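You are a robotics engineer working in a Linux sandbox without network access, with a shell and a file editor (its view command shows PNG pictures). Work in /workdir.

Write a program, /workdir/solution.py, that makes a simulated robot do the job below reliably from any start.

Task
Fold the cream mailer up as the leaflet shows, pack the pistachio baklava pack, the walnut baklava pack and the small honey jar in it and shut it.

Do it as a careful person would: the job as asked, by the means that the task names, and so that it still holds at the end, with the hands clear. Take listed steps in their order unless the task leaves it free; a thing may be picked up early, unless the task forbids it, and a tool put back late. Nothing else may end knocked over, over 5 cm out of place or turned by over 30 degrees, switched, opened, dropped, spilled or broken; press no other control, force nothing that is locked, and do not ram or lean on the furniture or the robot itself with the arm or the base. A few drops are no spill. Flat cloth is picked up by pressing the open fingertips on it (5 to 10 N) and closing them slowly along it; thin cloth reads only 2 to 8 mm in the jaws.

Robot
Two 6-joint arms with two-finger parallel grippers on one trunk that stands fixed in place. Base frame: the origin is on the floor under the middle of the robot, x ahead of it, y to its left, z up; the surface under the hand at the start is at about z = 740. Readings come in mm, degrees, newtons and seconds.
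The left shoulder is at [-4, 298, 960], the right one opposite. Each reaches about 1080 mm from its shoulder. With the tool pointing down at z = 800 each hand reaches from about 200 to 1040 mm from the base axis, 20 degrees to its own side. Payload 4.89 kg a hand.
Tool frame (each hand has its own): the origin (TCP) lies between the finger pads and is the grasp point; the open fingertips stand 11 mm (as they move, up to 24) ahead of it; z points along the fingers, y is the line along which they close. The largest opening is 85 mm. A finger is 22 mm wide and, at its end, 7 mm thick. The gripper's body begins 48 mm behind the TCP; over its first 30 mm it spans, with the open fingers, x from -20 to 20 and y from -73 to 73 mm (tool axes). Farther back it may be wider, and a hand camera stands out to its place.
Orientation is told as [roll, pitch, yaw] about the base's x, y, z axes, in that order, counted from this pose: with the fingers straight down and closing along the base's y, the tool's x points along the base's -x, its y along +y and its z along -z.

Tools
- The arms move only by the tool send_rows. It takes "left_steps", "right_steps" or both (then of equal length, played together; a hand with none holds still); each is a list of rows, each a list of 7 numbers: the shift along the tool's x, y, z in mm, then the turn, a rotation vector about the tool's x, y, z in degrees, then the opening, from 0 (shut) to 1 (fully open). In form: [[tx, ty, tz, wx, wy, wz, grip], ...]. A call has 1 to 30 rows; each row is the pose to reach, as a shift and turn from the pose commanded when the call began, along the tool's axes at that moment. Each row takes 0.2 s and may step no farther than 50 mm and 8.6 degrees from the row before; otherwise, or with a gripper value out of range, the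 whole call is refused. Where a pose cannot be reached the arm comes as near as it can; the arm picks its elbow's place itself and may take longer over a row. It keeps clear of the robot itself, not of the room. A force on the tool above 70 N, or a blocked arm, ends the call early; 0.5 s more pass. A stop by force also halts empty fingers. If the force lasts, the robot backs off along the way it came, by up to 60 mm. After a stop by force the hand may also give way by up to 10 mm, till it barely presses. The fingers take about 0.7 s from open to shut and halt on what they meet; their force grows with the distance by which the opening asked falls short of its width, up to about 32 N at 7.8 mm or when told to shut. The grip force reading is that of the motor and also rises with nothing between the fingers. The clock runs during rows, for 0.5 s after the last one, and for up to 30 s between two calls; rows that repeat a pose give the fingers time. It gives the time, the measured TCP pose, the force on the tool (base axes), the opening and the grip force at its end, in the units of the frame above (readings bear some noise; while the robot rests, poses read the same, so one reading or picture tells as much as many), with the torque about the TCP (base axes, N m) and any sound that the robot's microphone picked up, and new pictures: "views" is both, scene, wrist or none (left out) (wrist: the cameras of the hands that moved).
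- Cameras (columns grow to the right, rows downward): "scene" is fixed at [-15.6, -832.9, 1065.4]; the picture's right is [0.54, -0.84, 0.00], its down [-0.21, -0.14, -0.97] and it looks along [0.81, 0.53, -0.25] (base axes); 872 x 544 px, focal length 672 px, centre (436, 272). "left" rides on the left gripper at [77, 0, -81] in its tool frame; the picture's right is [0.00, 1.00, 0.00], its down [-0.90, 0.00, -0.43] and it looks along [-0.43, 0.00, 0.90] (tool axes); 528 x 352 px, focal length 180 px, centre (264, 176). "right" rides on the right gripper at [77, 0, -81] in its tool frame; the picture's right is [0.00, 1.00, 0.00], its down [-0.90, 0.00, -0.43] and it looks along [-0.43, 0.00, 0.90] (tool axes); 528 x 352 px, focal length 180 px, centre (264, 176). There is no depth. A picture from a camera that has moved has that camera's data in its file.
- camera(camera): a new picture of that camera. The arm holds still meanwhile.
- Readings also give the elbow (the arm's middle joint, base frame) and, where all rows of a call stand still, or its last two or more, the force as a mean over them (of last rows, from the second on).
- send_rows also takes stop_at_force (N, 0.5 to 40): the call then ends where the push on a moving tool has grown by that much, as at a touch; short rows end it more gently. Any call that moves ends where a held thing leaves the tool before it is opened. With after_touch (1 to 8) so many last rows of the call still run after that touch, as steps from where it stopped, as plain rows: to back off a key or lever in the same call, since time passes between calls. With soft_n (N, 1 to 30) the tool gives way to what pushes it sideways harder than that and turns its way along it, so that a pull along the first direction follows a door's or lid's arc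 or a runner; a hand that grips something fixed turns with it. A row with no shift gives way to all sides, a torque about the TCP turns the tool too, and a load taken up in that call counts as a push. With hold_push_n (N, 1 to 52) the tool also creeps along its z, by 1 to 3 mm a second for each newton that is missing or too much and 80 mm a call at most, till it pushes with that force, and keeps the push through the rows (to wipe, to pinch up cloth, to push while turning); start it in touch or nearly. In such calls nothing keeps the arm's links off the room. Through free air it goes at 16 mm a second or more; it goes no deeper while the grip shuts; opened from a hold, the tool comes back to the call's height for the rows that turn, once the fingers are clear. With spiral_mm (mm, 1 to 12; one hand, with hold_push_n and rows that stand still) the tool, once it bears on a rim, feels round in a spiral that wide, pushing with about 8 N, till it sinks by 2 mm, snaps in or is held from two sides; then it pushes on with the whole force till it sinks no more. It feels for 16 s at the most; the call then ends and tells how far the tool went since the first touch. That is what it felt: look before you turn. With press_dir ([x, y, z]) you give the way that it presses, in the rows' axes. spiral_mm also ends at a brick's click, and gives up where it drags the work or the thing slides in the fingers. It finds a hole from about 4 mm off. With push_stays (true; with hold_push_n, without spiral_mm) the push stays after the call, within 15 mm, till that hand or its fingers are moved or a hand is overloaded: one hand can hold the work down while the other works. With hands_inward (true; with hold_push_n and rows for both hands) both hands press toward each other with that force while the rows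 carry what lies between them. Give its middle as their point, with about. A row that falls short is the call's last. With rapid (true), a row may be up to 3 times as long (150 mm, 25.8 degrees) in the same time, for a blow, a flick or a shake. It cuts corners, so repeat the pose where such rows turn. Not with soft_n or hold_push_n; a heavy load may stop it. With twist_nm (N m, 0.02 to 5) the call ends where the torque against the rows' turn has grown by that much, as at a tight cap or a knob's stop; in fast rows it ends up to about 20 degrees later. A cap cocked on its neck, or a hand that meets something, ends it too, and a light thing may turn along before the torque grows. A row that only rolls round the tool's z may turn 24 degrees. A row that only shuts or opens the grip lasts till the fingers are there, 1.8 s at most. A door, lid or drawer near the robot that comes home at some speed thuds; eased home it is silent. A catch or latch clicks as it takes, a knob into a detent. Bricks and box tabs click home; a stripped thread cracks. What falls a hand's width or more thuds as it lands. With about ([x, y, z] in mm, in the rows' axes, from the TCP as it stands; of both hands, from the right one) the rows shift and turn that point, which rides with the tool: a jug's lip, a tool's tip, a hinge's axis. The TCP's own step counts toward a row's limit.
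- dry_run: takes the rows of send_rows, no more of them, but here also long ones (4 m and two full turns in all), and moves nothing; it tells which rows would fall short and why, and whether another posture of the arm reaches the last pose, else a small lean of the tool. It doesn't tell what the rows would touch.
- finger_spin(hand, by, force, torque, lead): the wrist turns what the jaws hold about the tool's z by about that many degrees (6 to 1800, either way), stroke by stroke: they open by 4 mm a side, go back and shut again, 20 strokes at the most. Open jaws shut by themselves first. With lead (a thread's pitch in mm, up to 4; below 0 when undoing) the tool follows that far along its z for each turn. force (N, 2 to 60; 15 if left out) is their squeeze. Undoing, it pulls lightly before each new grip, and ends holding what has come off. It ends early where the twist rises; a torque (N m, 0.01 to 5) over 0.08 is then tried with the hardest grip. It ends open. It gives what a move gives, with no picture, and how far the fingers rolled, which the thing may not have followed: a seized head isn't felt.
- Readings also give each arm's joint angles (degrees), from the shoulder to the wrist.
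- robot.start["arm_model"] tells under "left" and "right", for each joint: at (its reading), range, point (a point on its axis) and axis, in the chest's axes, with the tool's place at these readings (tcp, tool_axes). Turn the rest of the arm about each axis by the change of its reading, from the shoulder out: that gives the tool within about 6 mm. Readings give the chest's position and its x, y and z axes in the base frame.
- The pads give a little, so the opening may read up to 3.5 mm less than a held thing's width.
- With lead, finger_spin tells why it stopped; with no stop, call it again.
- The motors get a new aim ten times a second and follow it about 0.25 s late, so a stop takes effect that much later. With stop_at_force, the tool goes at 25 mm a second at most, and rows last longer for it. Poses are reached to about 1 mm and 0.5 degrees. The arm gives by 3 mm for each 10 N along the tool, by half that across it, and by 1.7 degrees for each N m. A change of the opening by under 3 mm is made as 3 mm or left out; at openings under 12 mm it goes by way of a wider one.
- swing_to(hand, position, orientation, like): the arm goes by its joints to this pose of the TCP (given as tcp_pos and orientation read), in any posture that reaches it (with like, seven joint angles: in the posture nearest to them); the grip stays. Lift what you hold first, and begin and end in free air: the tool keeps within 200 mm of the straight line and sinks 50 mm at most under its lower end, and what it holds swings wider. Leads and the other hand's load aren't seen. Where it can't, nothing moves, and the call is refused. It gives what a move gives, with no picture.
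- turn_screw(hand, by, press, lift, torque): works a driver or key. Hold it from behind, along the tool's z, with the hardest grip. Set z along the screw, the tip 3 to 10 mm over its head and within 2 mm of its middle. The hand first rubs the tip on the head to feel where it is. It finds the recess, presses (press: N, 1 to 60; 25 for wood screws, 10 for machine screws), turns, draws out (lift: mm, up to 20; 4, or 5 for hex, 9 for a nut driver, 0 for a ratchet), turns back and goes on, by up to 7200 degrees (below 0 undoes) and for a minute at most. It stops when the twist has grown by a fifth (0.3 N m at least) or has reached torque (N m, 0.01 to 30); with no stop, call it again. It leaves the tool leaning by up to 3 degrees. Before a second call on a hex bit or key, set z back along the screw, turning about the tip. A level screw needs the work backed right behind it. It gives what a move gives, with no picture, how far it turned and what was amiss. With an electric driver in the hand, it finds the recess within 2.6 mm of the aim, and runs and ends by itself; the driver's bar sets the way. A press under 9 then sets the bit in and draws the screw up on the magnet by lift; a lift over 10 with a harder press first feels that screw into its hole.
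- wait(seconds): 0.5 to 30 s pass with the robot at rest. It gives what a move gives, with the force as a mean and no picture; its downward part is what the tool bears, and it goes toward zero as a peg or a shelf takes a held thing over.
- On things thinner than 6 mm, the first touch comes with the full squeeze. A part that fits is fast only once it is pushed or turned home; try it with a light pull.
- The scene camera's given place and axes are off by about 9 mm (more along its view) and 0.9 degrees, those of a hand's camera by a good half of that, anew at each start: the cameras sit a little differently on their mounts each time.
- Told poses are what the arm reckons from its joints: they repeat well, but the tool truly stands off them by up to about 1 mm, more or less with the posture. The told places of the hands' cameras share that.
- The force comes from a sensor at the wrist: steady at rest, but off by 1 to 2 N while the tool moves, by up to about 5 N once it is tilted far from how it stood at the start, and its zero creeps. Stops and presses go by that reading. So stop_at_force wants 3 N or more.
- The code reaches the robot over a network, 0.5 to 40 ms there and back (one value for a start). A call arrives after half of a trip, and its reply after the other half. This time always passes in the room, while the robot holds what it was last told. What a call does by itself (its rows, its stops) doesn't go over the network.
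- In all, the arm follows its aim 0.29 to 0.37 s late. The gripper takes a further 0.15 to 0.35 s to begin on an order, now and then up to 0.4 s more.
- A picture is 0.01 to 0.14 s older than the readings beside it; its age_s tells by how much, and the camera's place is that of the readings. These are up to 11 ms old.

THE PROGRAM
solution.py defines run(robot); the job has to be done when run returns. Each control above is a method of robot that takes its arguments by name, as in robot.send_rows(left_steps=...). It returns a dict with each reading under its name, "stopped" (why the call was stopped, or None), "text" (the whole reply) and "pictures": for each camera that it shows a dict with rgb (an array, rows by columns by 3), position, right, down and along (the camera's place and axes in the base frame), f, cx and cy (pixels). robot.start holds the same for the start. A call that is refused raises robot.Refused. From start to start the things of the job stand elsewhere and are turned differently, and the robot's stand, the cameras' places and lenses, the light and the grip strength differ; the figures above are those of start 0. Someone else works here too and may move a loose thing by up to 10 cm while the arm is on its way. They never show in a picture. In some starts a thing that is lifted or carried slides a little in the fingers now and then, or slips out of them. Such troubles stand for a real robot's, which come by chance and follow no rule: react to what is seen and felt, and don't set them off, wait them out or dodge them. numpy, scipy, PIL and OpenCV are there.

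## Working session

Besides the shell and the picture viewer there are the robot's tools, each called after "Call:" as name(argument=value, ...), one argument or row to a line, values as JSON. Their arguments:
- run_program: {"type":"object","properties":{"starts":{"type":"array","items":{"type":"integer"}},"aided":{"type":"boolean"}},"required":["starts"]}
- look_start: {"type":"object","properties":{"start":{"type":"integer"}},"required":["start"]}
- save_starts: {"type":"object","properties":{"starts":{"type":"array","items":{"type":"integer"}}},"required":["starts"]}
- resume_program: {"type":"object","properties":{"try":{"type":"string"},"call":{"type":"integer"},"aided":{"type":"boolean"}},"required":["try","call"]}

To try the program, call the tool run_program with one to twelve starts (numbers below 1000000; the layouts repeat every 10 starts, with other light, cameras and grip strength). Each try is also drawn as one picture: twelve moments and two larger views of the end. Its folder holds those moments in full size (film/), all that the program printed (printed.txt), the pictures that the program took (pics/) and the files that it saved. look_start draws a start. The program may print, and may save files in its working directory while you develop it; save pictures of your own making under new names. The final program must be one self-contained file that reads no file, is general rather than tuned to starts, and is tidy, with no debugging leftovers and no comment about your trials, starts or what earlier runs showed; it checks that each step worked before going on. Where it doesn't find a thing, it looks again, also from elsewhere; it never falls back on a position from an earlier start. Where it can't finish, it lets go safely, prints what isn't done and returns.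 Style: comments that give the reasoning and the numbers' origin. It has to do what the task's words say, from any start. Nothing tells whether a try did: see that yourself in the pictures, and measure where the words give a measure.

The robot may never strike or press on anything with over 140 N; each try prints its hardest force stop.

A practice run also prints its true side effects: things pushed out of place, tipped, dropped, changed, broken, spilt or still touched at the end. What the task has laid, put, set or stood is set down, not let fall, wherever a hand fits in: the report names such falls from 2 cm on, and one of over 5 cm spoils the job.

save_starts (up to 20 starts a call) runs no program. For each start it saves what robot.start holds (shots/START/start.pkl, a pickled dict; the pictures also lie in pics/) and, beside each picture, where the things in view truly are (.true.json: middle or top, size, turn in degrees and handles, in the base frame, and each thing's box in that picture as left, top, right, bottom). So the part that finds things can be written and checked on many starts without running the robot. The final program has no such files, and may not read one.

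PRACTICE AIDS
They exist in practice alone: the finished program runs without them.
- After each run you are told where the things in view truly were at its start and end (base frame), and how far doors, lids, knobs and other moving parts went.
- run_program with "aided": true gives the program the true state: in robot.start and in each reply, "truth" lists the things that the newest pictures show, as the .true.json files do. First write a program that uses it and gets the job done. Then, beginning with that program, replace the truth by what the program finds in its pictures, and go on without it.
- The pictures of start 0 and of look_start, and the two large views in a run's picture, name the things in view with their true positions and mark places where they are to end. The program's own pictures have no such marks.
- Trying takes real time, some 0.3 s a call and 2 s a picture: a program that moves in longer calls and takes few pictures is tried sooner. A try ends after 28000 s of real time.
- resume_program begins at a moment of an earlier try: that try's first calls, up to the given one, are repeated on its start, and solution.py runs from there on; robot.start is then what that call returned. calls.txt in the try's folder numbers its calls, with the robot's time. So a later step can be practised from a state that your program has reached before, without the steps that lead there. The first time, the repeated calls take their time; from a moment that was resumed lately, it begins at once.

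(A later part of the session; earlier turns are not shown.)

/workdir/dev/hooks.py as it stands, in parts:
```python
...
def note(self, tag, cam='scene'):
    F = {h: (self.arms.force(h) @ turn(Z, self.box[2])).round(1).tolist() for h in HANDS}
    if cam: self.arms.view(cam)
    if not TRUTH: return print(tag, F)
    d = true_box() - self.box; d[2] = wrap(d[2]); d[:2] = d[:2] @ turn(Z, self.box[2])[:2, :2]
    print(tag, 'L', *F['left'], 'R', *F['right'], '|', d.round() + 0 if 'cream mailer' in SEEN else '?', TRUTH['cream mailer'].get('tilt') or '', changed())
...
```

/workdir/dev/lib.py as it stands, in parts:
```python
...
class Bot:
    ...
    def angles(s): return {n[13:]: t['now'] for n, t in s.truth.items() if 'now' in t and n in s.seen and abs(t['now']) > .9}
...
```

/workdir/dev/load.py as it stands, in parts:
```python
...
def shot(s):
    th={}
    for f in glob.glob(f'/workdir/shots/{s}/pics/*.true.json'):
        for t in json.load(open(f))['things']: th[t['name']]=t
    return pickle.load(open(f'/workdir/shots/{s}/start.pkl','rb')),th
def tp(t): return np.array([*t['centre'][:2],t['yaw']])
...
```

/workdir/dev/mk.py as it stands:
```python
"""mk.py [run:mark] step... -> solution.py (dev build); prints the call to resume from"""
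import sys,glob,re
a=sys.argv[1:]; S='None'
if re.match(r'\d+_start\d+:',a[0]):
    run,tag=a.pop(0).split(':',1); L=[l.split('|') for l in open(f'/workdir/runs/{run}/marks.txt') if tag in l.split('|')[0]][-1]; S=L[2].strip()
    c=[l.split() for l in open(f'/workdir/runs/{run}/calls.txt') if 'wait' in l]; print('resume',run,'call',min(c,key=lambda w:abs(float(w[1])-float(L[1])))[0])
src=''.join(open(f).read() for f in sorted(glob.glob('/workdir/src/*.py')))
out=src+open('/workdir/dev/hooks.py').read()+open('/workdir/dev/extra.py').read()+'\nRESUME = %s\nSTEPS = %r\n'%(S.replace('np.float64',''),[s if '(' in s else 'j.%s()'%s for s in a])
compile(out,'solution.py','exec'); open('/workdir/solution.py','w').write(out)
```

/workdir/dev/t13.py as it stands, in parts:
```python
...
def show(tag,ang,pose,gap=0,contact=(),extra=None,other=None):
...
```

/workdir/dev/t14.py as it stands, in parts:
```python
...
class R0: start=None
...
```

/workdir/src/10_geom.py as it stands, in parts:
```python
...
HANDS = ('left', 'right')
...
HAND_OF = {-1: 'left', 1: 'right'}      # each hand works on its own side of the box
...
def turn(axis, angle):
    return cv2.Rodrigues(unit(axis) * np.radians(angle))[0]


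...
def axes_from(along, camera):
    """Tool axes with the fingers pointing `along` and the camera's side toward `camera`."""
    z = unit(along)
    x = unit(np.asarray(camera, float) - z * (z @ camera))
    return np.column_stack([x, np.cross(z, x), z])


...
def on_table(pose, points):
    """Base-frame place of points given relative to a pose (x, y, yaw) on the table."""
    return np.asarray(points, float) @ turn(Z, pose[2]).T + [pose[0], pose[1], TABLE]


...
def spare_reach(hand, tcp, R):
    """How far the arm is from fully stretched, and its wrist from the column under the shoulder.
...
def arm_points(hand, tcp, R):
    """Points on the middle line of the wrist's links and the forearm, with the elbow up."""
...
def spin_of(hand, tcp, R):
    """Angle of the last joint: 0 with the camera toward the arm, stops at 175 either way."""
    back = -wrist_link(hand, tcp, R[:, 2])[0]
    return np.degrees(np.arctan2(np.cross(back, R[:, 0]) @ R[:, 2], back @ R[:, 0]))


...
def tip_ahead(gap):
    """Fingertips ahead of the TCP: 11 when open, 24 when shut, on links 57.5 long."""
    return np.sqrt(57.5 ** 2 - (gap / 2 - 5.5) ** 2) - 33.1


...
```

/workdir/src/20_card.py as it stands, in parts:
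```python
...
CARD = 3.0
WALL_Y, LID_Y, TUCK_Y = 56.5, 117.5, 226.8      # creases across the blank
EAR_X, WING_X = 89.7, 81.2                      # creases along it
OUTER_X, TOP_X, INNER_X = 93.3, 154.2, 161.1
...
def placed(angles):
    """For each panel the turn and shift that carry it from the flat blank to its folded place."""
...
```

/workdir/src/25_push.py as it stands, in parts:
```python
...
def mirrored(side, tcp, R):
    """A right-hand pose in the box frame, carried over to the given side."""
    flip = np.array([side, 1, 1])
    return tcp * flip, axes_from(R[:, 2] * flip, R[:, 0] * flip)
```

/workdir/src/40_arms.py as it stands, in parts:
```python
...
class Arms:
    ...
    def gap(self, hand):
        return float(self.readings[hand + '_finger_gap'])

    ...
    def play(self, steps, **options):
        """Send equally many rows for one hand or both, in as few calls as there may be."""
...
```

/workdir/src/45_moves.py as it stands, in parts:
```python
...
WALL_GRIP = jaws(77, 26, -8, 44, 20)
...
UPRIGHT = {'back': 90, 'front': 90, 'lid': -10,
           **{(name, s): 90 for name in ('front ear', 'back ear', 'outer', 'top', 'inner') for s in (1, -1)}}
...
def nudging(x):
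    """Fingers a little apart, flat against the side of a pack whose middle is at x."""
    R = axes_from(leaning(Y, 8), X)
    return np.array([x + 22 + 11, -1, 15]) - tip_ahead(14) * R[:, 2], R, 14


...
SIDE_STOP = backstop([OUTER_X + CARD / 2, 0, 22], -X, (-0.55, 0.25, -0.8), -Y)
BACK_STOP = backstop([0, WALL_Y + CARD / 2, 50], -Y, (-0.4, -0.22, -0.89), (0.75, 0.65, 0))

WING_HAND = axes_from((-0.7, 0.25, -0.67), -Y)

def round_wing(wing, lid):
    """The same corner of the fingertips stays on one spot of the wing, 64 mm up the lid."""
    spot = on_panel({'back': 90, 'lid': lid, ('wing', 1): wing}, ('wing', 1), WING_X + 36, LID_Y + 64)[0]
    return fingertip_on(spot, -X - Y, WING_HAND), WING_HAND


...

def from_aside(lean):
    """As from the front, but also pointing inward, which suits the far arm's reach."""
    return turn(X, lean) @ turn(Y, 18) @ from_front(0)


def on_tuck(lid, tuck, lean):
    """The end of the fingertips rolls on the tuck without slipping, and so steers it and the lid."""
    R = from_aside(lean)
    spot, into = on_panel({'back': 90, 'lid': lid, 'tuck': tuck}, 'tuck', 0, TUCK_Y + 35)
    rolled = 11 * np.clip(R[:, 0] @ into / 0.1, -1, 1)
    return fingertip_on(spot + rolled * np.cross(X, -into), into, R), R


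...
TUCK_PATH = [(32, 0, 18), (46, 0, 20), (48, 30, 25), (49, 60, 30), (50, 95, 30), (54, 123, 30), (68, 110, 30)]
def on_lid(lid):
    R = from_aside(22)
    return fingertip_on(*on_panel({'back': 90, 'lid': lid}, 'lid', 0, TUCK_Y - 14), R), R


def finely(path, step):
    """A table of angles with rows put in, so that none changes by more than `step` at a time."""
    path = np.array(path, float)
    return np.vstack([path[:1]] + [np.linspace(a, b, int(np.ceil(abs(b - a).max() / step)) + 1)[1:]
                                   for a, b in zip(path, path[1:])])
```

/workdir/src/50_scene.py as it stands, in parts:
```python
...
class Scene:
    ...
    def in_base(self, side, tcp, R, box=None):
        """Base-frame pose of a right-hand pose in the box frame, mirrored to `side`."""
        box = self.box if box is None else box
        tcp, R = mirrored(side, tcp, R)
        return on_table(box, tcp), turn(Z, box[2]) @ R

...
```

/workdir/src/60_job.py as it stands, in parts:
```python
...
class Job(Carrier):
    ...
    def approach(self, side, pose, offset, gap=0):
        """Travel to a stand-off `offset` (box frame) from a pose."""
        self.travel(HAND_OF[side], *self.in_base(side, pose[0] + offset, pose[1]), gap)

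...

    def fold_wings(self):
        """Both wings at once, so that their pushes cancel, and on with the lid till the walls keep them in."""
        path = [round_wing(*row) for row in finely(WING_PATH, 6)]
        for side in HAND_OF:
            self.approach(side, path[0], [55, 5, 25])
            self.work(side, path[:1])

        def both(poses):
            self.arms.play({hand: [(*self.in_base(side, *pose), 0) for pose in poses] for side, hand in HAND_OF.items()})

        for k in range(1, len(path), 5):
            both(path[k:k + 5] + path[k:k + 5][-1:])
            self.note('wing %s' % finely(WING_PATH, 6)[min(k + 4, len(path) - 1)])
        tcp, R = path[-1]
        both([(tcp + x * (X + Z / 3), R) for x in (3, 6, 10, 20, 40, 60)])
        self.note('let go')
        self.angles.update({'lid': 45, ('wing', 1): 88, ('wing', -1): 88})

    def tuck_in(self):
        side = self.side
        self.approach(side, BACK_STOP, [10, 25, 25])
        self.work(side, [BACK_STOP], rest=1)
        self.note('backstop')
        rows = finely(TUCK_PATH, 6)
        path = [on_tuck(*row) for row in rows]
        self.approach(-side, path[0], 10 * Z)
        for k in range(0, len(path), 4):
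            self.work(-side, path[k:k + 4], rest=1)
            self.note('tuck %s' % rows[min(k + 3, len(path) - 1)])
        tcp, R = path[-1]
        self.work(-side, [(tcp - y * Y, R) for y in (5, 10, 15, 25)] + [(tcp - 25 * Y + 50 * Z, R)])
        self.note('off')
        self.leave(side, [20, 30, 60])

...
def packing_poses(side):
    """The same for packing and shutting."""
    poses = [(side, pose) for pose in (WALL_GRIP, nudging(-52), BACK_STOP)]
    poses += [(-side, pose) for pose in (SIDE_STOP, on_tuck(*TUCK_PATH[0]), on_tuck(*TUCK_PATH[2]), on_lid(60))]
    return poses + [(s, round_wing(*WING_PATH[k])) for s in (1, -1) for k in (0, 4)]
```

```bash
cd /workdir; cat dev/opt.py; tail -30 runs/035_start8/printed.txt; cut -d'|' -f1,2 runs/035_start8/marks.txt; ls runs/035_start8/pics | tail -30
```

```text
exec(open('/workdir/dev/load.py').read())
def _pts(c):
    e=along_outline(c,4)[0]; lo,hi=c.min(0),c.max(0)
    g=np.stack(np.meshgrid(np.arange(lo[0]+4,hi[0],8),np.arange(lo[1]+4,hi[1],8)),-1).reshape(-1,2)
    p=np.vstack([c,e,g[depth_in(c,g)>2]]); return np.c_[p,np.full(len(p),1.5)]
PP={n:_pts(p[3]) for n,p in PANELS.items()}
_cc={}
def cloud(ang,skip=()):
    k=(tuple(sorted((str(a),round(b,1)) for a,b in ang.items())),str(skip))
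    if k not in _cc:
        F=placed(ang); N=[n for n in PP if n not in skip]
        _cc[k]=np.vstack([PP[n]@F[n][0].T+F[n][1] for n in N]),[n for n in N for _ in PP[n]]
    return _cc[k]
_gc={}
def parts(gap):
    k=round(gap)
    if k not in _gc:
        P=gripper_parts(k); _gc[k]=tuple(np.array([p[i] for p in P]) for i in range(3))+(np.array([m+(BOX_CORNERS*h)@a.T for m,a,h in P]),)
    return _gc[k]
PN=['pad','back','link','coupler','inner','driver']*2+['palm','palm2','wrist','plug','bracket','camera']
def sdf(P,tcp,R,gap):
    m,a,h,_=parts(gap); L=(P-tcp)@R
    q=abs((L[None]-m[:,None])@a)-h[:,None]
    return np.linalg.norm(np.maximum(q,0),axis=2)+np.minimum(q.max(2),0)      # parts x points
def hand_points(tcp,R,gap):
    m,a,h,c=parts(gap); c=np.concatenate([c,(c+c[:,[1,0,3,2,5,4,7,6]])/2,(c*3+c[:,[1,0,3,2,5,4,7,6]])/4],1); return c.reshape(-1,3)@R.T+tcp
# stands: box pose in the base frame
CFG={'A':[(600,-308,-135),(680,-227,-135),(692,270,-90),(641,230,-90)],
     'B':[(690,-310,-108),(730,-260,-108),(750,150,-82),(700,150,-82)]}
def arm_terms(hand,cfg,tcp,R):
    M=turn(Z,cfg[2]); p=on_table(cfg,tcp); Rw=M@R; z=Rw[:,2]
    w=p-242*z-SHOULDER[hand]; sw=np.arctan2(w[1],w[0])-np.arcsin(WRIST_SIDE[hand]/max(140,norm(w[:2])))
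    sing=np.degrees(np.arccos(abs(z@[-np.sin(sw),np.cos(sw),0])))
    link=wrist_link(hand,p,z)[0]
    f=wrist_link(hand,p,z)[1]; inn=norm([f[0],f[1],max(f[2],0)])+.1*min(f[2],0)
    return stretch(hand,p,Rw) if inn>500 else inn,spin_of(hand,p,Rw),sing,min([q[2]+220 for q in (w,w-100*link) if relative(cfg,q+SHOULDER[hand])[1]>-110]+[300])
def terms(st,cfgs,sides,show=False):
    """st: dict ang,tcp,R,gap,contact(list),other(tcp,R,gap),edge,skip,extra"""
    P,names=cloud(st['ang'],st.get('skip',()))
    if 'tilt' in st: P=(P-[0,st['edge'],0])@turn(X,st['tilt']).T+[0,st['edge'],0]
    if 'extra' in st: P=np.vstack([P,st['extra']]); names=names+['extra']*len(st['extra'])
    tcp,R,gap=st['tcp'],st['R'],st.get('gap',0)
    near=np.flatnonzero(np.linalg.norm(P-(tcp-70*R[:,2]),axis=1)<150); P=P[near]
    r=[0.]*18; txt=''
    if len(P):
        d=sdf(P,tcp,R,gap)-1.5; req=np.full(len(P),float(st.get('want',9)))
        for c in st.get('contact',[]): req=np.minimum(req,.16*(np.linalg.norm(P-c,axis=1)-20))
        v=req-d; v[:,req<0]=-9; r=list(np.maximum(v.max(1),0)); i,j=np.unravel_index(v.argmax(),v.shape)
        txt='%s/%s %.0f(%.0f)'%(PN[i],names[near[j]],d[i,j],req[j])
    c=parts(gap)[3]@R.T+tcp; E=st.get('edge',-999); dz=c[...,2]; dy=E-c[...,1]
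    t=np.where((dz>0)&(dy>0),np.hypot(dz,dy),np.maximum(dz,dy)).min(1); want=np.array([st.get('low',4),st.get('low',4),8,10,10,10]*2+[12]*6)
    r+=list(np.maximum(want-t,0)); txt+=' | table %s %.0f'%(PN[(want-t).argmax()],t[(want-t).argmax()])
    q=hand_points(tcp,R,gap); out=(q[:,1]>-15)&((abs(q[:,0])>225)|((q[:,1]>150)&(abs(q[:,0])>190)))
    h=q[out,2].min() if out.any() else 99; r.append(max(45-h,0)); txt+=' things %.0f'%min(h,99)
    r+=list(st.get('more',[]))
    if 'slope' in st: r.append(max(R[2,2]+np.sin(np.radians(st['slope'])),0)*200)
    if 'other' in st:
        o=sdf(hand_points(*st['other']),tcp,R,gap).min(); o=min(o,sdf(hand_points(tcp,R,gap),*st['other']).min()); r.append(max(25-o,0)*.5); txt+=' | other %.0f'%o
    A=np.array([arm_terms(HAND_OF[s*st.get('hand',1)],c,*mirrored(s,tcp,R)) for s in sides for c in cfgs])
    r+=list(np.maximum(A[:,0]-790,0)*.3+np.maximum(205-A[:,0],0)*.3)+list(np.maximum(abs(A[:,1])-150,0)*.3)+list(np.maximum(25-A[:,2],0)*.4)+list(np.maximum(105-A[:,3],0)*.2)
    txt+=' | reach %d..%d spin %d..%d sing %d low %d'%(A[:,0].min(),A[:,0].max(),A[:,1].min(),A[:,1].max(),A[:,2].min(),A[:,3].min())
    return txt if show else r
def tune(keys,step,ats,cfg,sides=(1,),free=None,smooth=.04,iters=25,lock=()):
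    """keys: rows (at, values..., along, camera); free: {column:(lo,hi)}"""
    keys=np.array(keys,float); R0=[axes_from(k[-6:-3],k[-3:]) for k in keys]; n=len(keys); free=free or {}; cols=list(free)
    def build(x):
        K=keys.copy(); x=x.reshape(n,-1)
        for i in range(n):
            if i not in lock:
                R=R0[i]@cv2.Rodrigues(np.radians(x[i,:3]))[0]; K[i,-6:-3]=R[:,2]; K[i,-3:]=R[:,0]; K[i,cols]+=x[i,3:]
        return K
    memo={}
    def res(x):
        K=build(x); r=[]
        for a in ats:
            i=min(max(np.searchsorted(K[:,0],a)-1,0),n-2); k=(a,K[i:i+2].tobytes())
            if k not in memo: memo[k]=terms(step(K,a),CFG[cfg],sides)
            r+=memo[k]
        Rs=[axes_from(k[-6:-3],k[-3:]) for k in K]
        for a,b in zip(Rs,Rs[1:]): r+=list(turn_vector(a.T@b)*smooth)
        for c in cols: r+=list(np.maximum(free[c][0]-K[:,c],0)*2+np.maximum(K[:,c]-free[c][1],0)*2)
        return np.r_[r,x*.008]
    x=np.zeros(n*(3+len(cols))); r=res(x); lam=.05
    for it in range(iters):
        h=.5 if it<iters-8 else .15
        J=np.array([(res(x+e*h)-res(x-e*h))/(2*h) for e in np.eye(len(x))]).T; memo.clear()
        for _ in range(8):
            d=np.linalg.solve(J.T@J+lam*np.eye(len(x)),-J.T@r); r2=res(x+d)
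            if r2@r2<r@r: break
            lam*=4
        if r2@r2>=r@r*.998: break
        x,r=x+d,r2; lam/=5
    K=build(x); K[:,-6:]=K[:,-6:].round(2); K[:,:-6]=K[:,:-6].round(0); print('cost %.1f'%(r@r)); report(K,step,ats,cfg,sides); return K
def report(K,step,ats,cfg,sides=(1,),every=2):
    for k in K: print('    ('+', '.join('%g'%v for v in k)+'),')
    for a in list(ats)[::-1][::every][::-1]: print('%4d'%a,terms(step(K,a),CFG[cfg],sides,True))
def at_panel(ang,name,x,y,z=0):
    F,t=placed(ang)[name]; return F@[x,y,z]+t,F[:,2]
def ears(wall):   # ears levered back by an overbent wall
    return float(np.interp(wall,[134,141.5,150,156],[0,-14,-38,-45]))
  pick small honey jar right 68.32370982590183 [ 0.  0. -1.]
  seen (array([ 619.8, -639.9,    0. ]), 0.8102883558100091) [-1.5  2.2  0. ]
  gap 41.8 12.7
   ! stopped in row 7 (right hand): the force on the tool changed by as much as was asked; the commanded pose now lies on the row's line, as far along as the tool got
  down [-0.1 -0.2  0.2] [-0.4  0.7  0.4]
set L -0.2 0.3 -0.1 R -0.7 -0.5 -1.2 | [0. 1. 0.]  tR=93 wR=8 feR=90 oR=90 iR=86 front=91 beR=90 lid=-10 back=89 tL=94
see L 0.0 0.4 -0.3 R -0.0 0.2 -0.8 | [0. 1. 0.]  
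wing [-10.9  -8.9] L -0.9 0.0 -1.2 R -0.3 -0.1 -1.3 | [0. 0. 0.]  lid=-8 wL=1 oL=90 iL=85
wing [15.  -0.6] L -1.2 0.1 -1.0 R 0.7 0.6 -1.2 | [  1. -10.   2.]  wR=10 lid=-3 wL=4
wing [40.   7.2] L -1.2 0.3 -1.1 R 0.2 0.6 -1.1 | [  1. -33.   2.]  wR=11
wing [65.  11.2] L -15.3 -0.6 5.2 R 14.5 -0.4 5.1 | [  1. -40.   2.]  wR=24 wL=16
wing [90. 12.] L -11.6 -1.5 9.1 R 7.4 -0.3 3.2 | [  8. -46.  -3.]  wR=16 lid=2 wL=20
wing [94.8 35. ] L -0.8 0.4 -1.4 R -0.1 0.3 -0.9 | [ 13. -69.  -1.]  wR=14 lid=7 back=91 wL=12
wing [94. 50.] L -1.6 0.8 -1.1 R 0.6 0.4 -0.5 | [ 12. -75.  -1.]  wR=17
let go L -1.0 -0.4 -1.2 R -0.5 0.0 -1.6 | [ 13. -77.  -1.]  wR=13 wL=8 feL=90
see L -0.8 -0.2 -1.2 R -0.1 -0.1 -1.0 | [ 13. -77.  -1.]  lid=2
j.pack(JAR); j.see_box(j.side)|503.6
j.fold_wings(); j.see_box(j.side)|532.8
278_right.json
278_right.png
288_scene.json
288_scene.png
290_right.json
290_right.png
297_scene.json
297_scene.png
299_scene.json
299_scene.png
301_scene.json
301_scene.png
303_scene.json
303_scene.png
305_scene.json
305_scene.png
307_scene.json
307_scene.png
309_scene.json
309_scene.png
311_scene.json
311_scene.png
313_right.json
313_right.png
```

View /workdir/runs/035_start8/film.png

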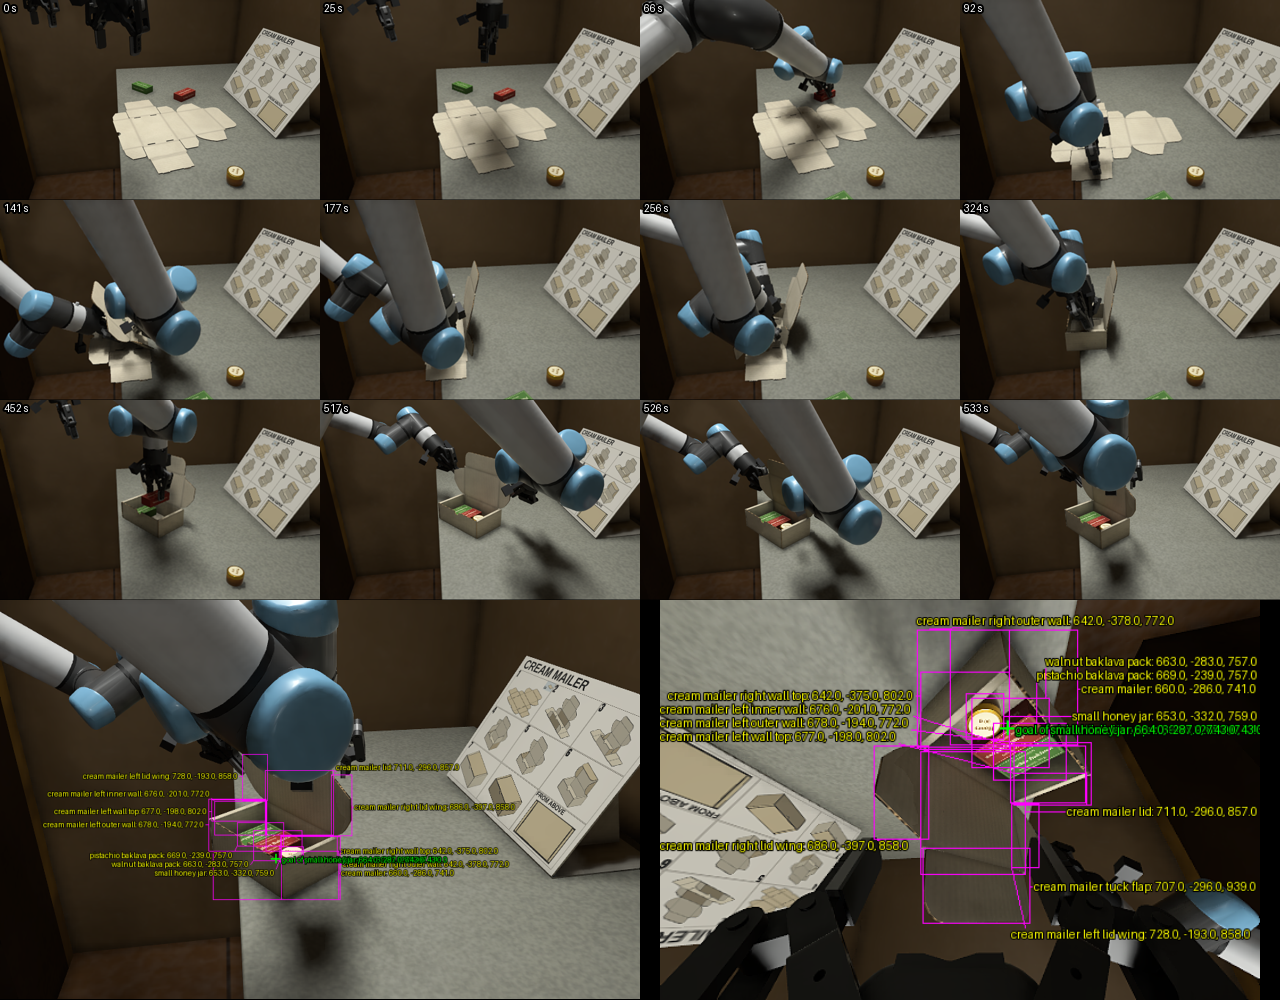

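```bash
cd /workdir
cat > dev/t20.py <<'E'
exec(open('/workdir/dev/t13.py').read().split("if __name__")[0])
def on_wing(wing, lid, phi=10, r=28, u=73, gap=0):
    F, t = placed({'back': 90, 'lid': lid, ('wing', 1): wing})['wing', 1]
    R = F @ axes_from(turn(Z, -phi) @ -Y, X)
    return F @ [WING_X + r, LID_Y + u, CARD / 2] + t - tip_ahead(0) * R[:, 2], R
for phi in (0,10,20):
    print('phi',phi)
    for w,l,g in ((5,-10,45),(5,-10,3),(45,-3,3),(95,8,3),(95,30,3),(95,55,3),(95,55,18)):
        p=on_wing(w,l,phi)
        show('w %d l %d'%(w,l),{**UPRIGHT,'lid':l,('wing',1):w},p,g,[p[0]+k*p[1][:,2] for k in (0,20)],other=(*mirrored(-1,*p),g))
        for cfg in ((735,-350,-100),(690,-300,-105),(750,150,-82)):
            o=[]
            for s in (-1,1):
                tcp,R=mirrored(s,*p); o.append((on_table(cfg,tcp),turn(Z,cfg[2])@R))
            A=[arm_points(h,*q) for h,q in zip(HANDS,o)]
            print('      ',cfg,[(round(spare_reach(h,*q)),round(spin_of(h,*q))) for h,q in zip(HANDS,o)],'arms',round(cKDTree(A[0]).query(A[1])[0].min()))
E
python3 dev/t20.py; python3 dev/mk.py 035_start8:JAR fold_wings; tail -1 runs/035_start8/marks.txt
```

```text
phi 0
w 5 l -10 min 10.1 | plug/tuck 10 palm/tuck 16 inner/tuck 18 other 110
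       (735, -350, -100) [(-154, 62), (127, -89)] arms 218
       (690, -300, -105) [(-101, 68), (184, -82)] arms 218
       (750, 150, -82) [(97, 76), (-46, -71)] arms 218
w 5 l -10 min -0.0 | inner/lid 10 plug/tuck 10 link/lid 15 other 110
       (735, -350, -100) [(-154, 62), (127, -89)] arms 218
       (690, -300, -105) [(-101, 68), (184, -82)] arms 218
       (750, 150, -82) [(97, 76), (-46, -71)] arms 218
w 45 l -3 min -0.0 | inner/lid 10 plug/tuck 10 link/lid 15 other 90
       (735, -350, -100) [(-106, 20), (186, -49)] arms 202
       (690, -300, -105) [(-50, 26), (240, -41)] arms 202
       (750, 150, -82) [(151, 35), (6, -29)] arms 202
w 95 l 8 min -0.0 | inner/tuck 6 palm2/tuck 8 coupler/tuck 8 other 24
       (735, -350, -100) [(-54, -33), (260, 3)] arms 158
       (690, -300, -105) [(8, -27), (308, 12)] arms 158
       (750, 150, -82) [(215, -18), (66, 23)] arms 158
w 95 l 30 min -0.0 | inner/tuck 6 palm2/tuck 8 coupler/tuck 8 other 24
       (735, -350, -100) [(42, -33), (254, 2)] arms 158
       (690, -300, -105) [(111, -27), (210, 12)] arms 158
       (750, 150, -82) [(310, -19), (173, 24)] arms 158
w 95 l 55 min -0.0 | inner/tuck 6 palm2/tuck 8 coupler/tuck 8 other 24
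       (735, -350, -100) [(93, -27), (168, 3)] arms 158
       (690, -300, -105) [(167, -22), (132, 11)] arms 158
       (750, 150, -82) [(238, -16), (231, 20)] arms 158
w 95 l 55 min 6.3 | inner/tuck 6 palm2/tuck 8 coupler/tuck 8 other 22
       (735, -350, -100) [(93, -27), (168, 3)] arms 158
       (690, -300, -105) [(167, -22), (132, 11)] arms 158
       (750, 150, -82) [(238, -16), (231, 20)] arms 158
phi 10
w 5 l -10 min 21.0 | plug/tuck 22 pad/lid 28 inner/tuck 29 other 147
       (735, -350, -100) [(-124, 64), (135, -93)] arms 312
       (690, -300, -105) [(-76, 70), (199, -86)] arms 315
       (750, 150, -82) [(117, 79), (-23, -73)] arms 315
w 5 l -10 min -0.0 | inner/lid 17 pad/lid 17 back/lid 21 other 147
       (735, -350, -100) [(-124, 64), (135, -93)] arms 312
       (690, -300, -105) [(-76, 70), (199, -86)] arms 315
       (750, 150, -82) [(117, 79), (-23, -73)] arms 315
w 45 l -3 min -0.0 | inner/lid 17 pad/lid 17 plug/tuck 20 other 114
       (735, -350, -100) [(-58, 21), (225, -52)] arms 268
       (690, -300, -105) [(-3, 27), (283, -43)] arms 271
       (750, 150, -82) [(197, 36), (52, -30)] arms 271
w 95 l 8 min -0.0 | inner/tuck 14 pad/lid 15 plug/tuck 17 other 21
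       (735, -350, -100) [(-19, -33), (307, 3)] arms 149
       (690, -300, -105) [(45, -27), (286, 12)] arms 149
       (750, 150, -82) [(257, -19), (106, 24)] arms 149
w 95 l 30 min -0.0 | inner/tuck 14 pad/lid 15 plug/tuck 17 other 21
       (735, -350, -100) [(64, -32), (221, 3)] arms 149
       (690, -300, -105) [(135, -26), (180, 12)] arms 149
       (750, 150, -82) [(283, -19), (198, 23)] arms 149
w 95 l 55 min -0.0 | pad/('top', 1) 14 back/('top', 1) 14 inner/tuck 14 other 21
       (735, -350, -100) [(86, -23), (156, 4)] arms 149
       (690, -300, -105) [(161, -19), (123, 10)] arms 149
       (750, 150, -82) [(231, -14), (225, 17)] arms 149
w 95 l 55 min 6.5 | pad/('top', 1) 12 inner/tuck 14 back/('top', 1) 14 other 19
       (735, -350, -100) [(86, -23), (156, 4)] arms 149
       (690, -300, -105) [(161, -19), (123, 10)] arms 149
       (750, 150, -82) [(231, -14), (225, 17)] arms 149
phi 20
w 5 l -10 min 21.0 | pad/('wing', 1) 28 inner/('wing', 1) 34 back/('wing', 1) 34 other 187
       (735, -350, -100) [(-95, 65), (143, -96)] arms 398
       (690, -300, -105) [(-50, 72), (214, -90)] arms 407
       (750, 150, -82) [(136, 82), (0, -75)] arms 410
w 5 l -10 min -0.0 | pad/lid 17 back/('wing', 1) 21 inner/('wing', 1) 24 other 187
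       (735, -350, -100) [(-95, 65), (143, -96)] arms 398
       (690, -300, -105) [(-50, 72), (214, -90)] arms 407
       (750, 150, -82) [(136, 82), (0, -75)] arms 410
w 45 l -3 min -0.0 | pad/lid 17 back/('wing', 1) 21 inner/('wing', 1) 24 other 137
       (735, -350, -100) [(-13, 21), (263, -54)] arms 331
       (690, -300, -105) [(42, 27), (313, -45)] arms 337
       (750, 150, -82) [(241, 37), (97, -31)] arms 338
w 95 l 8 min -0.0 | pad/lid 16 back/lid 19 back/('wing', 1) 21 other 18
       (735, -350, -100) [(12, -33), (290, 3)] arms 141
       (690, -300, -105) [(79, -27), (246, 12)] arms 141
       (750, 150, -82) [(294, -19), (140, 24)] arms 141
w 95 l 30 min -0.0 | pad/lid 16 back/lid 19 back/('wing', 1) 21 other 18
       (735, -350, -100) [(76, -29), (199, 3)] arms 141
       (690, -300, -105) [(149, -24), (161, 12)] arms 141
       (750, 150, -82) [(266, -17), (213, 21)] arms 141
w 95 l 55 min -0.0 | inner/('outer', 1) 11 inner/front 13 pad/('top', 1) 14 other 18
       (735, -350, -100) [(67, -16), (153, 4)] arms 141
       (690, -300, -105) [(143, -14), (122, 8)] arms 141
       (750, 150, -82) [(232, -11), (207, 12)] arms 141
w 95 l 55 min 6.0 | inner/('outer', 1) 11 pad/('top', 1) 12 inner/front 13 other 17
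       (735, -350, -100) [(67, -16), (153, 4)] arms 141
       (690, -300, -105) [(143, -14), (122, 8)] arms 141
       (750, 150, -82) [(232, -11), (207, 12)] arms 141
resume 035_start8 call 249
j.fold_wings(); j.see_box(j.side)|532.8|{'box': [660.0, -286.0, -101.0], 'angles': {'back': 89.4, 'lid': 1.6, ('wing', 1): 12.9, ('back ear', 1): 89.5, ('back ear', -1): 89.5, 'front': 90.6, ('front ear', 1): 89.5, ('front ear', -1): 89.5, ('outer', 1): 89.6, ('top', 1): 92.6, ('inner', 1): 86.7, ('outer', -1): 89.6, ('top', -1): 94.2, ('inner', -1): 85.1, ('wing', -1): 7.6}, 'edge': [619.81, -245.42, -135.01], 'side': 1, 'things': {}, 'fix': {'left': [8.06, 4.37, 5.75, -0.59, 0.09, -0.07], 'right': [3.42, 2.41, -0.51, 0.48, 0.22, 0.1], 'scene': [0.0, 0.0, 0.0, 0.0, 0.0, 0.0]}, 'places': [[630.08, -280.4, -135.01], [734.58, -300.07, -100.01]], 'opening': {'left': 0.0, 'right': 85.0}}
```

```bash
cd /workdir && cat > dev/t21.py <<'E'
exec(open('/workdir/dev/t20.py').read().split("for phi in")[0])
edge=np.array([619.81,-245.42,-135.01])
def by_edge(x, y, yaw=0): return np.r_[on_table(edge, [x, y, 0])[:2], edge[2] + yaw]
def base(cfg,s,p):
    tcp,R=mirrored(s,*p[:2]); return on_table(cfg,tcp),turn(Z,cfg[2])@R
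def entry(w,l,phi,back=0):
    t,R=on_wing(w,l,phi); t0,R0=on_wing(5,-10,phi); return t0+24*R0[:,2]-(24+back)*R[:,2],R
for phi,w0,l0 in ((10,20,12),(10,30,15),(15,25,14),(20,25,14)):
    P={'entry':entry(w0,l0,phi),'back':entry(w0,l0,phi,40),'grip':on_wing(w0,l0,phi),'60':on_wing(60,14,phi),'95':on_wing(95,14,phi),'end':on_wing(95,52,phi),'stop':SIDE_STOP,'t0':on_tuck(*TUCK_PATH[0]),'t2':on_tuck(*TUCK_PATH[2]),'lid':on_lid(60)}
    print(phi,w0,l0,list(P))
    for yaw in range(10,71,10):
        best=[]
        for x in range(-140,100,10):
            cfg=by_edge(x,15+abs(turn(Z,yaw)[1])@[OUTER_X,WALL_Y,0],yaw)
            r=[spare_reach('left',*base(cfg,-1,p)) for p in P.values()]
            rr=[spare_reach('right',*base(cfg,1,p)) for p in list(P.values())[:6]+[BACK_STOP,WALL_GRIP,nudging(-52)]]
            best.append((min(r+rr),x,np.round(r),np.round(rr)))
        b=max(best,key=first); print('  ',yaw,b[1],*b[2:])
E
python3 dev/t21.py; python3 - <<'E'
exec(open('/workdir/dev/load.py').read())
for s in range(10):
    st,th=shot(s); print(s,tp(th['cream mailer']), [ (n[:6],tp(t)) for n,t in th.items() if not n.startswith('cream')])
E
cat dev/t14.py; python3 dev/t14.py
```

```text
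10 20 12 ['entry', 'back', 'grip', '60', '95', 'end', 'stop', 't0', 't2', 'lid']
   10 70 [-16. -12.  19.  60.  58. 167.  62.  43. 123.  75.] [221. 224. 191. 164. 184.  87. 298. 154. 273.]
   20 70 [ -4.   1.  29.  62.  52. 149.  86.  36. 109.  65.] [255. 258. 222. 183. 193.  72. 259. 167. 273.]
   30 60 [  9.  14.  39.  62.  45. 128. 108.  29.  94.  56.] [295. 297. 260. 213. 214.  75. 219. 191. 282.]
   40 30 [ 23.  28.  49.  64.  40. 110. 128.  24.  80.  48.] [294. 292. 310. 257. 250. 106. 171. 231. 306.]
   50 -100 [ 29.  33.  54.  66.  40. 105. 134.  24.  77.  47.] [179. 179. 215. 267. 276. 224.  55. 292. 225.]
   60 -120 [ 42.  46.  63.  65.  33.  84. 151.  17.  59.  38.] [138. 137. 173. 230. 246. 255.  20. 258. 210.]
   70 -110 [ 59.  62.  73.  63.  26.  61. 167.  10.  39.  28.] [121. 119. 154. 215. 239. 268.  14. 248. 223.]
10 30 15 ['entry', 'back', 'grip', '60', '95', 'end', 'stop', 't0', 't2', 'lid']
   10 70 [  3.  11.  46.  60.  58. 167.  62.  43. 123.  75.] [203. 203. 167. 164. 184.  87. 298. 154. 273.]
   20 60 [ 14.  22.  53.  62.  53. 150.  86.  37. 111.  66.] [241. 240. 201. 190. 201.  81. 253. 174. 282.]
   30 40 [ 25.  33.  61.  64.  47. 132. 107.  32.  97.  58.] [286. 284. 243. 226. 228.  93. 207. 205. 298.]
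   40 -70 [ 31.  39.  65.  66.  47. 126. 117.  31.  93.  56.] [251. 255. 294. 312. 313. 191. 103. 307. 248.]
   50 -100 [ 41.  48.  70.  66.  40. 105. 134.  24.  77.  47.] [201. 204. 245. 267. 276. 224.  55. 292. 225.]
   60 -120 [ 52.  58.  75.  65.  33.  84. 151.  17.  59.  38.] [160. 162. 203. 230. 246. 255.  20. 258. 210.]
   70 -110 [ 65.  69.  80.  63.  26.  61. 167.  10.  39.  28.] [143. 144. 184. 215. 239. 268.  14. 248. 223.]
15 25 14 ['entry', 'back', 'grip', '60', '95', 'end', 'stop', 't0', 't2', 'lid']
   10 90 [  8.  17.  47.  78.  74. 160.  63.  41. 120.  72.] [179. 178. 144. 126. 152.  69. 309. 138. 256.]
   20 70 [ 22.  32.  59.  81.  68. 144.  86.  36. 109.  65.] [227. 225. 189. 161. 174.  70. 259. 167. 273.]
   30 10 [ 35.  45.  69.  85.  65. 132. 105.  34. 102.  62.] [299. 296. 260. 226. 231. 116. 188. 228. 315.]
   40 -80 [ 42.  52.  75.  85.  61. 120. 115.  31.  93.  57.] [247. 251. 287. 315. 314. 195.  96. 315. 239.]
   50 -100 [ 56.  66.  84.  85.  52.  98. 134.  24.  77.  47.] [200. 204. 240. 285. 297. 219.  55. 292. 225.]
   60 -120 [ 69.  78.  92.  83.  43.  76. 151.  17.  59.  38.] [156. 158. 195. 246. 267. 250.  20. 258. 210.]
   70 -110 [ 85.  92. 100.  80.  32.  55. 167.  10.  39.  28.] [135. 134. 172. 228. 259. 263.  14. 248. 223.]
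20 25 14 ['entry', 'back', 'grip', '60', '95', 'end', 'stop', 't0', 't2', 'lid']
   10 90 [ 19.  30.  58.  95.  90. 154.  63.  41. 120.  72.] [162. 157. 125. 104. 137.  73. 309. 138. 256.]
   20 70 [ 36.  48.  73.  99.  83. 136.  86.  36. 109.  65.] [213. 208. 174. 139. 158.  71. 259. 167. 273.]
   30 -60 [ 42.  55.  79. 103.  83. 133.  95.  37. 108.  65.] [307. 315. 292. 258. 271. 180. 141. 283. 255.]
   40 -80 [ 58.  72.  91. 104.  73. 110. 115.  31.  93.  57.] [257. 263. 297. 296. 296. 194.  96. 315. 239.]
   50 -100 [ 74.  88. 102. 103.  63.  86. 134.  24.  77.  47.] [207. 211. 247. 302. 315. 217.  55. 292. 225.]
   60 -120 [ 89. 102. 111. 100.  51.  64. 151.  17.  59.  38.] [159. 161. 198. 260. 285. 248.  20. 258. 210.]
   70 -110 [105. 117. 120.  95.  37.  45. 167.  10.  39.  28.] [134. 133. 171. 240. 278. 262.  14. 248. 223.]
0 [ 703. -388. -131.] [('pistac', array([ 865., -105.,  -60.])), ('walnut', array([1039., -184.,  -22.])), ('small ', array([ 434., -520.,  113.]))]
1 [ 747. -359. -119.] [('pistac', array([ 940., -162.,  164.])), ('walnut', array([ 988., -287., -177.])), ('small ', array([ 407., -549.,    0.]))]
2 [ 796.  337. -107.] [('pistac', array([ 742.,  548., -100.])), ('walnut', array([858., 596., 177.])), ('small ', array([963., -67., 180.]))]
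3 [ 660. -375. -128.] [('pistac', array([987., -53.,   8.])), ('walnut', array([1085., -209.,  170.])), ('small ', array([ 465., -541., -106.]))]
4 [ 747. -294. -159.] [('pistac', array([ 946., -121.,   64.])), ('walnut', array([1064., -195.,    4.])), ('small ', array([ 574., -590.,   45.]))]
5 [ 705. -354. -163.] [('pistac', array([904., -58.,  48.])), ('walnut', array([ 941., -171.,  137.])), ('small ', array([ 526., -590., -117.]))]
6 [ 781.  328. -118.] [('pistac', array([862., 684., 170.])), ('walnut', array([806., 579., 102.])), ('small ', array([786., -65.,  94.]))]
7 [787. 249. -83.] [('pistac', array([735., 582., -75.])), ('walnut', array([901., 619., -10.])), ('small ', array([741., -57., -45.]))]
8 [ 699. -322. -126.] [('pistac', array([934., -87., -95.])), ('walnut', array([ 978., -278.,  -11.])), ('small ', array([ 618., -639., -164.]))]
9 [746. 281. -82.] [('pistac', array([931., 489.,   4.])), ('walnut', array([735., 563., 151.])), ('small ', array([ 735.,   10., -177.]))]
exec(open('/workdir/dev/load.py').read())
class R0: start=None
for s in range(10):
    st,th=shot(s); R0.start=st; j=Job(R0); j.box=tp(th['cream mailer']); j.things={n:tp(th[n]) for n in THINGS}
    j.edge=np.array([585,-277,-135.]) if j.box[1]<0 else np.array([660,270,-90.])
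    j.bare=lambda p:True
    t=time.time(); print('layout',s); j.choose_places(); print('   t',round(time.time()-t,1))
    for n in THINGS:
        r=j.readiness(n,j.things[n]); line='   %s %.0f'%(n[:4],r)
        if r<=12:
            pose,goal=j.ready_place(n); w=best_way(j.ways_on_table(n,j.things[n]),goal)
            line+=' -> %s box %s | %s %.0f later %.0f'%(pose,relative(j.folding_place,on_table(pose,0*Z))[:2],w[1],w[0],j.readiness(n,pose)); j.things[n]=pose
        print(line)
    print('   t',round(time.time()-t,1))
layout 0
place (array([ 625.3, -282. , -135. ]), 1) (25.501748599379596, np.float64(38.84115662515988))
place (array([ 684.4, -341.1, -105. ]), 1) (28.401074016425014, 40)
   t 0.7
   pist 51
   waln -9 -> [ 639.4 -663.8  -22.8] box [260. 280.] | right 6 later 70
   smal 68
   t 0.9
layout 1
place (array([ 626.4, -280.8, -135. ]), 1) (25.341926206903395, np.float64(13.526256521031032))
place (array([ 716.8, -314.6, -100. ]), 1) (29.83343848669722, 40)
   t 0.7
   pist -7 -> [ 626.4 -648.5  -22. ] box [260. 260.] | right 62 later 70
   waln -15 -> [ 485.  -620.3  -25.2] box [340. 140.] | right 56 later 70
   smal 68
   t 1.0
layout 2
place (array([692., 137., -90.]), 1) (61.44462527539258, np.float64(5.587974006878329))
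place (array([ 765.,   77., -110.]), 1) (57.873387871852856, 40)
   t 0.9
   pist -1 -> [ 752.  -183.   -41.1] box [320.  60.] | left 63 later 64
   waln 70
   smal -17 -> [ 712.  -263.    13.5] box [400.  20.] | right 59 later 69
   t 1.4
layout 3
place (array([ 631.5, -275.8, -135. ]), 1) (24.165185074736655, np.float64(20.02037504110655))
place (array([ 676.4, -349. , -105. ]), 1) (29.567791127295436, 40)
   t 0.7
   pist -5 -> [ 631.5 -643.5  -21.4] box [260. 260.] | right 40 later 70
   waln -16 -> [ 490.1 -643.5  -27.5] box [360. 160.] | right -16 later 70
   smal 68
   t 0.9
layout 4
place (array([ 630.6, -276.6, -135. ]), 1) (24.367244285718925, np.float64(0.9326039910494877))
place (array([ 675.6, -349.9, -105. ]), 1) (29.443131724375462, 40)
   t 0.7
   pist -1 -> [ 687.2 -616.   -17.4] box [200. 280.] | right 52 later 70
   waln -9 -> [ 475.1 -630.2  -26.9] box [360. 140.] | right 11 later 70
   smal -1 -> [ 588.2 -658.5  -24.3] box [300. 240.] | right 70 later 68
   t 1.3
layout 5
place (array([ 636.2, -271.1, -135. ]), 1) (23.01823006839595, np.float64(25.576429668993367))
place (array([ 681.2, -344.3, -105. ]), 1) (29.189734407212768, 40)
   t 0.7
   pist 3 -> [ 607.9 -667.   -24.3] box [300. 260.] | right 63 later 70
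   waln -6 -> [ 438.2 -667.   -33.2] box [420. 140.] | right 34 later 70
   smal 68
   t 1.0
layout 6
place (array([692., 158., -90.]), -1) (53.727685815495875, np.float64(11.098048289390338))
place (array([736.5, 158. , -90. ]), -1) (96.22497063714945, 40)
   t 1.1
   pist 66
   waln 68
   smal -1 -> [ 732.  -122.   -38.9] box [280.  40.] | right 70 later 65
   t 1.6
layout 7
place (array([692., 209., -90.]), -1) (42.06775873029426, np.float64(25.367930786447953))
place (array([736.5, 209. , -90. ]), -1) (90.19759656484257, 40)
   t 1.2
   pist 68
   waln 66
   smal 68
   t 1.4
layout 8
place (array([ 628. , -279.3, -135. ]), 1) (24.983393934391984, np.float64(34.10164761998842))
place (array([ 672.9, -352.5, -105. ]), 1) (29.04619081683154, 40)
   t 0.7
   pist -9 -> [ 472.4 -604.5  -24.1] box [340. 120.] | right 17 later 70
   waln -8 -> [ 543.1 -731.8  -32.8] box [380. 260.] | right 61 later 70
   smal 68
   t 1.0
layout 9
place (array([692., 271., -90.]), -1) (24.407759560863383, np.float64(20.4144216169067))
place (array([736.5, 251. , -90. ]), -1) (61.201534945071785, np.float64(37.31986911070036))
   t 1.1
   pist 67
   waln 69
   smal 68
   t 1.2
```

```bash
cd /workdir && python3 - <<'E'
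import re
p='src/45_moves.py'; s=open(p).read()
a=s.index('WING_HAND ='); b=s.index('def from_aside')
s=s[:a]+'''
def on_wing(wing, lid):
    """Jaws on a wing's upper corner, leaning 15 degrees away from the lid so as to clear the tuck."""
    F, t = placed({'back': 90, 'lid': lid, ('wing', 1): wing})['wing', 1]
    R = F @ axes_from(turn(Z, -15) @ -Y, X)
    return F @ [WING_X + 26, LID_Y + 73, CARD / 2] + t - tip_ahead(0) * R[:, 2], R


# (wing, lid): the wings' roots pass between the side walls once the lid is at 22 degrees.
WING_PATH = [(25, 14), (70, 12), (96, 14), (95, 30), (93, 52)]


def astride_wing(wing, lid):
    """Jaws round the wing where it stands, but already turned as they will grip it: that saves reach."""
    (tcp, R), turned = on_wing(wing, lid), on_wing(*WING_PATH[0])[1]
    return tcp + tip_ahead(0) * (R[:, 2] - turned[:, 2]), turned


'''+s[b:]
open(p,'w').write(s)
p='src/60_job.py'; s=open(p).read()
a=s.index('    def fold_wings'); b=s.index('    def tuck_in')
s=s[:a]+'''    def together(self, poses, gaps):
        """Lead both hands through mirrored poses, one row each."""
        gaps = np.broadcast_to(gaps, len(poses))
        self.arms.play({hand: [(*self.in_base(side, *pose), gap) for pose, gap in zip(poses, gaps)]
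                        for side, hand in HAND_OF.items()})

    def fold_wings(self):
        """The least push slides the box, so the hands grip a wing each and bend them against each other."""
        path = [on_wing(*row) for row in finely(WING_PATH, 5)]
        tcp, R = astride_wing(5, self.angles['lid'])
        for side in HAND_OF:
            self.approach(side, (tcp, R), -45 * R[:, 2], 50)
        self.note('over')
        self.together([(tcp - back * R[:, 2], R) for back in (30, 15, 0, 0)], 50)
        self.note('astride')
        self.together([(p, R) for p in np.linspace(tcp, path[0][0], 8)] + path[:1] * 3, np.r_[np.linspace(46, 14, 8), 0, 0, 0])
        self.note('gripped %.1f %.1f' % (self.arms.gap('left'), self.arms.gap('right')))
        for k in range(1, len(path), 6):
            self.together(path[k:k + 6] + path[k:k + 6][-1:], 0)
            self.note('wing %s' % finely(WING_PATH, 5)[min(k + 5, len(path) - 1)])
        tcp, R = path[-1]
        self.together(path[-1:] * 3, 16)
        self.note('opened')
        self.together([(tcp - back * R[:, 2], R) for back in (12, 24, 40, 60, 60)], 16)
        self.note('let go')
        self.angles.update({'lid': 45, ('wing', 1): 88, ('wing', -1): 88})

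'''+s[b:]
s=s.replace("return poses + [(s, round_wing(*WING_PATH[k])) for s in (1, -1) for k in (0, 4)]","return poses + [(s, pose) for s in (1, -1) for pose in (astride_wing(5, -10), on_wing(*WING_PATH[-1]))]")
open(p,'w').write(s)
E
python3 dev/mk.py 035_start8:JAR fold_wings "j.arms.wait(5); j.note('later')"
```

```text
resume 035_start8 call 249
```

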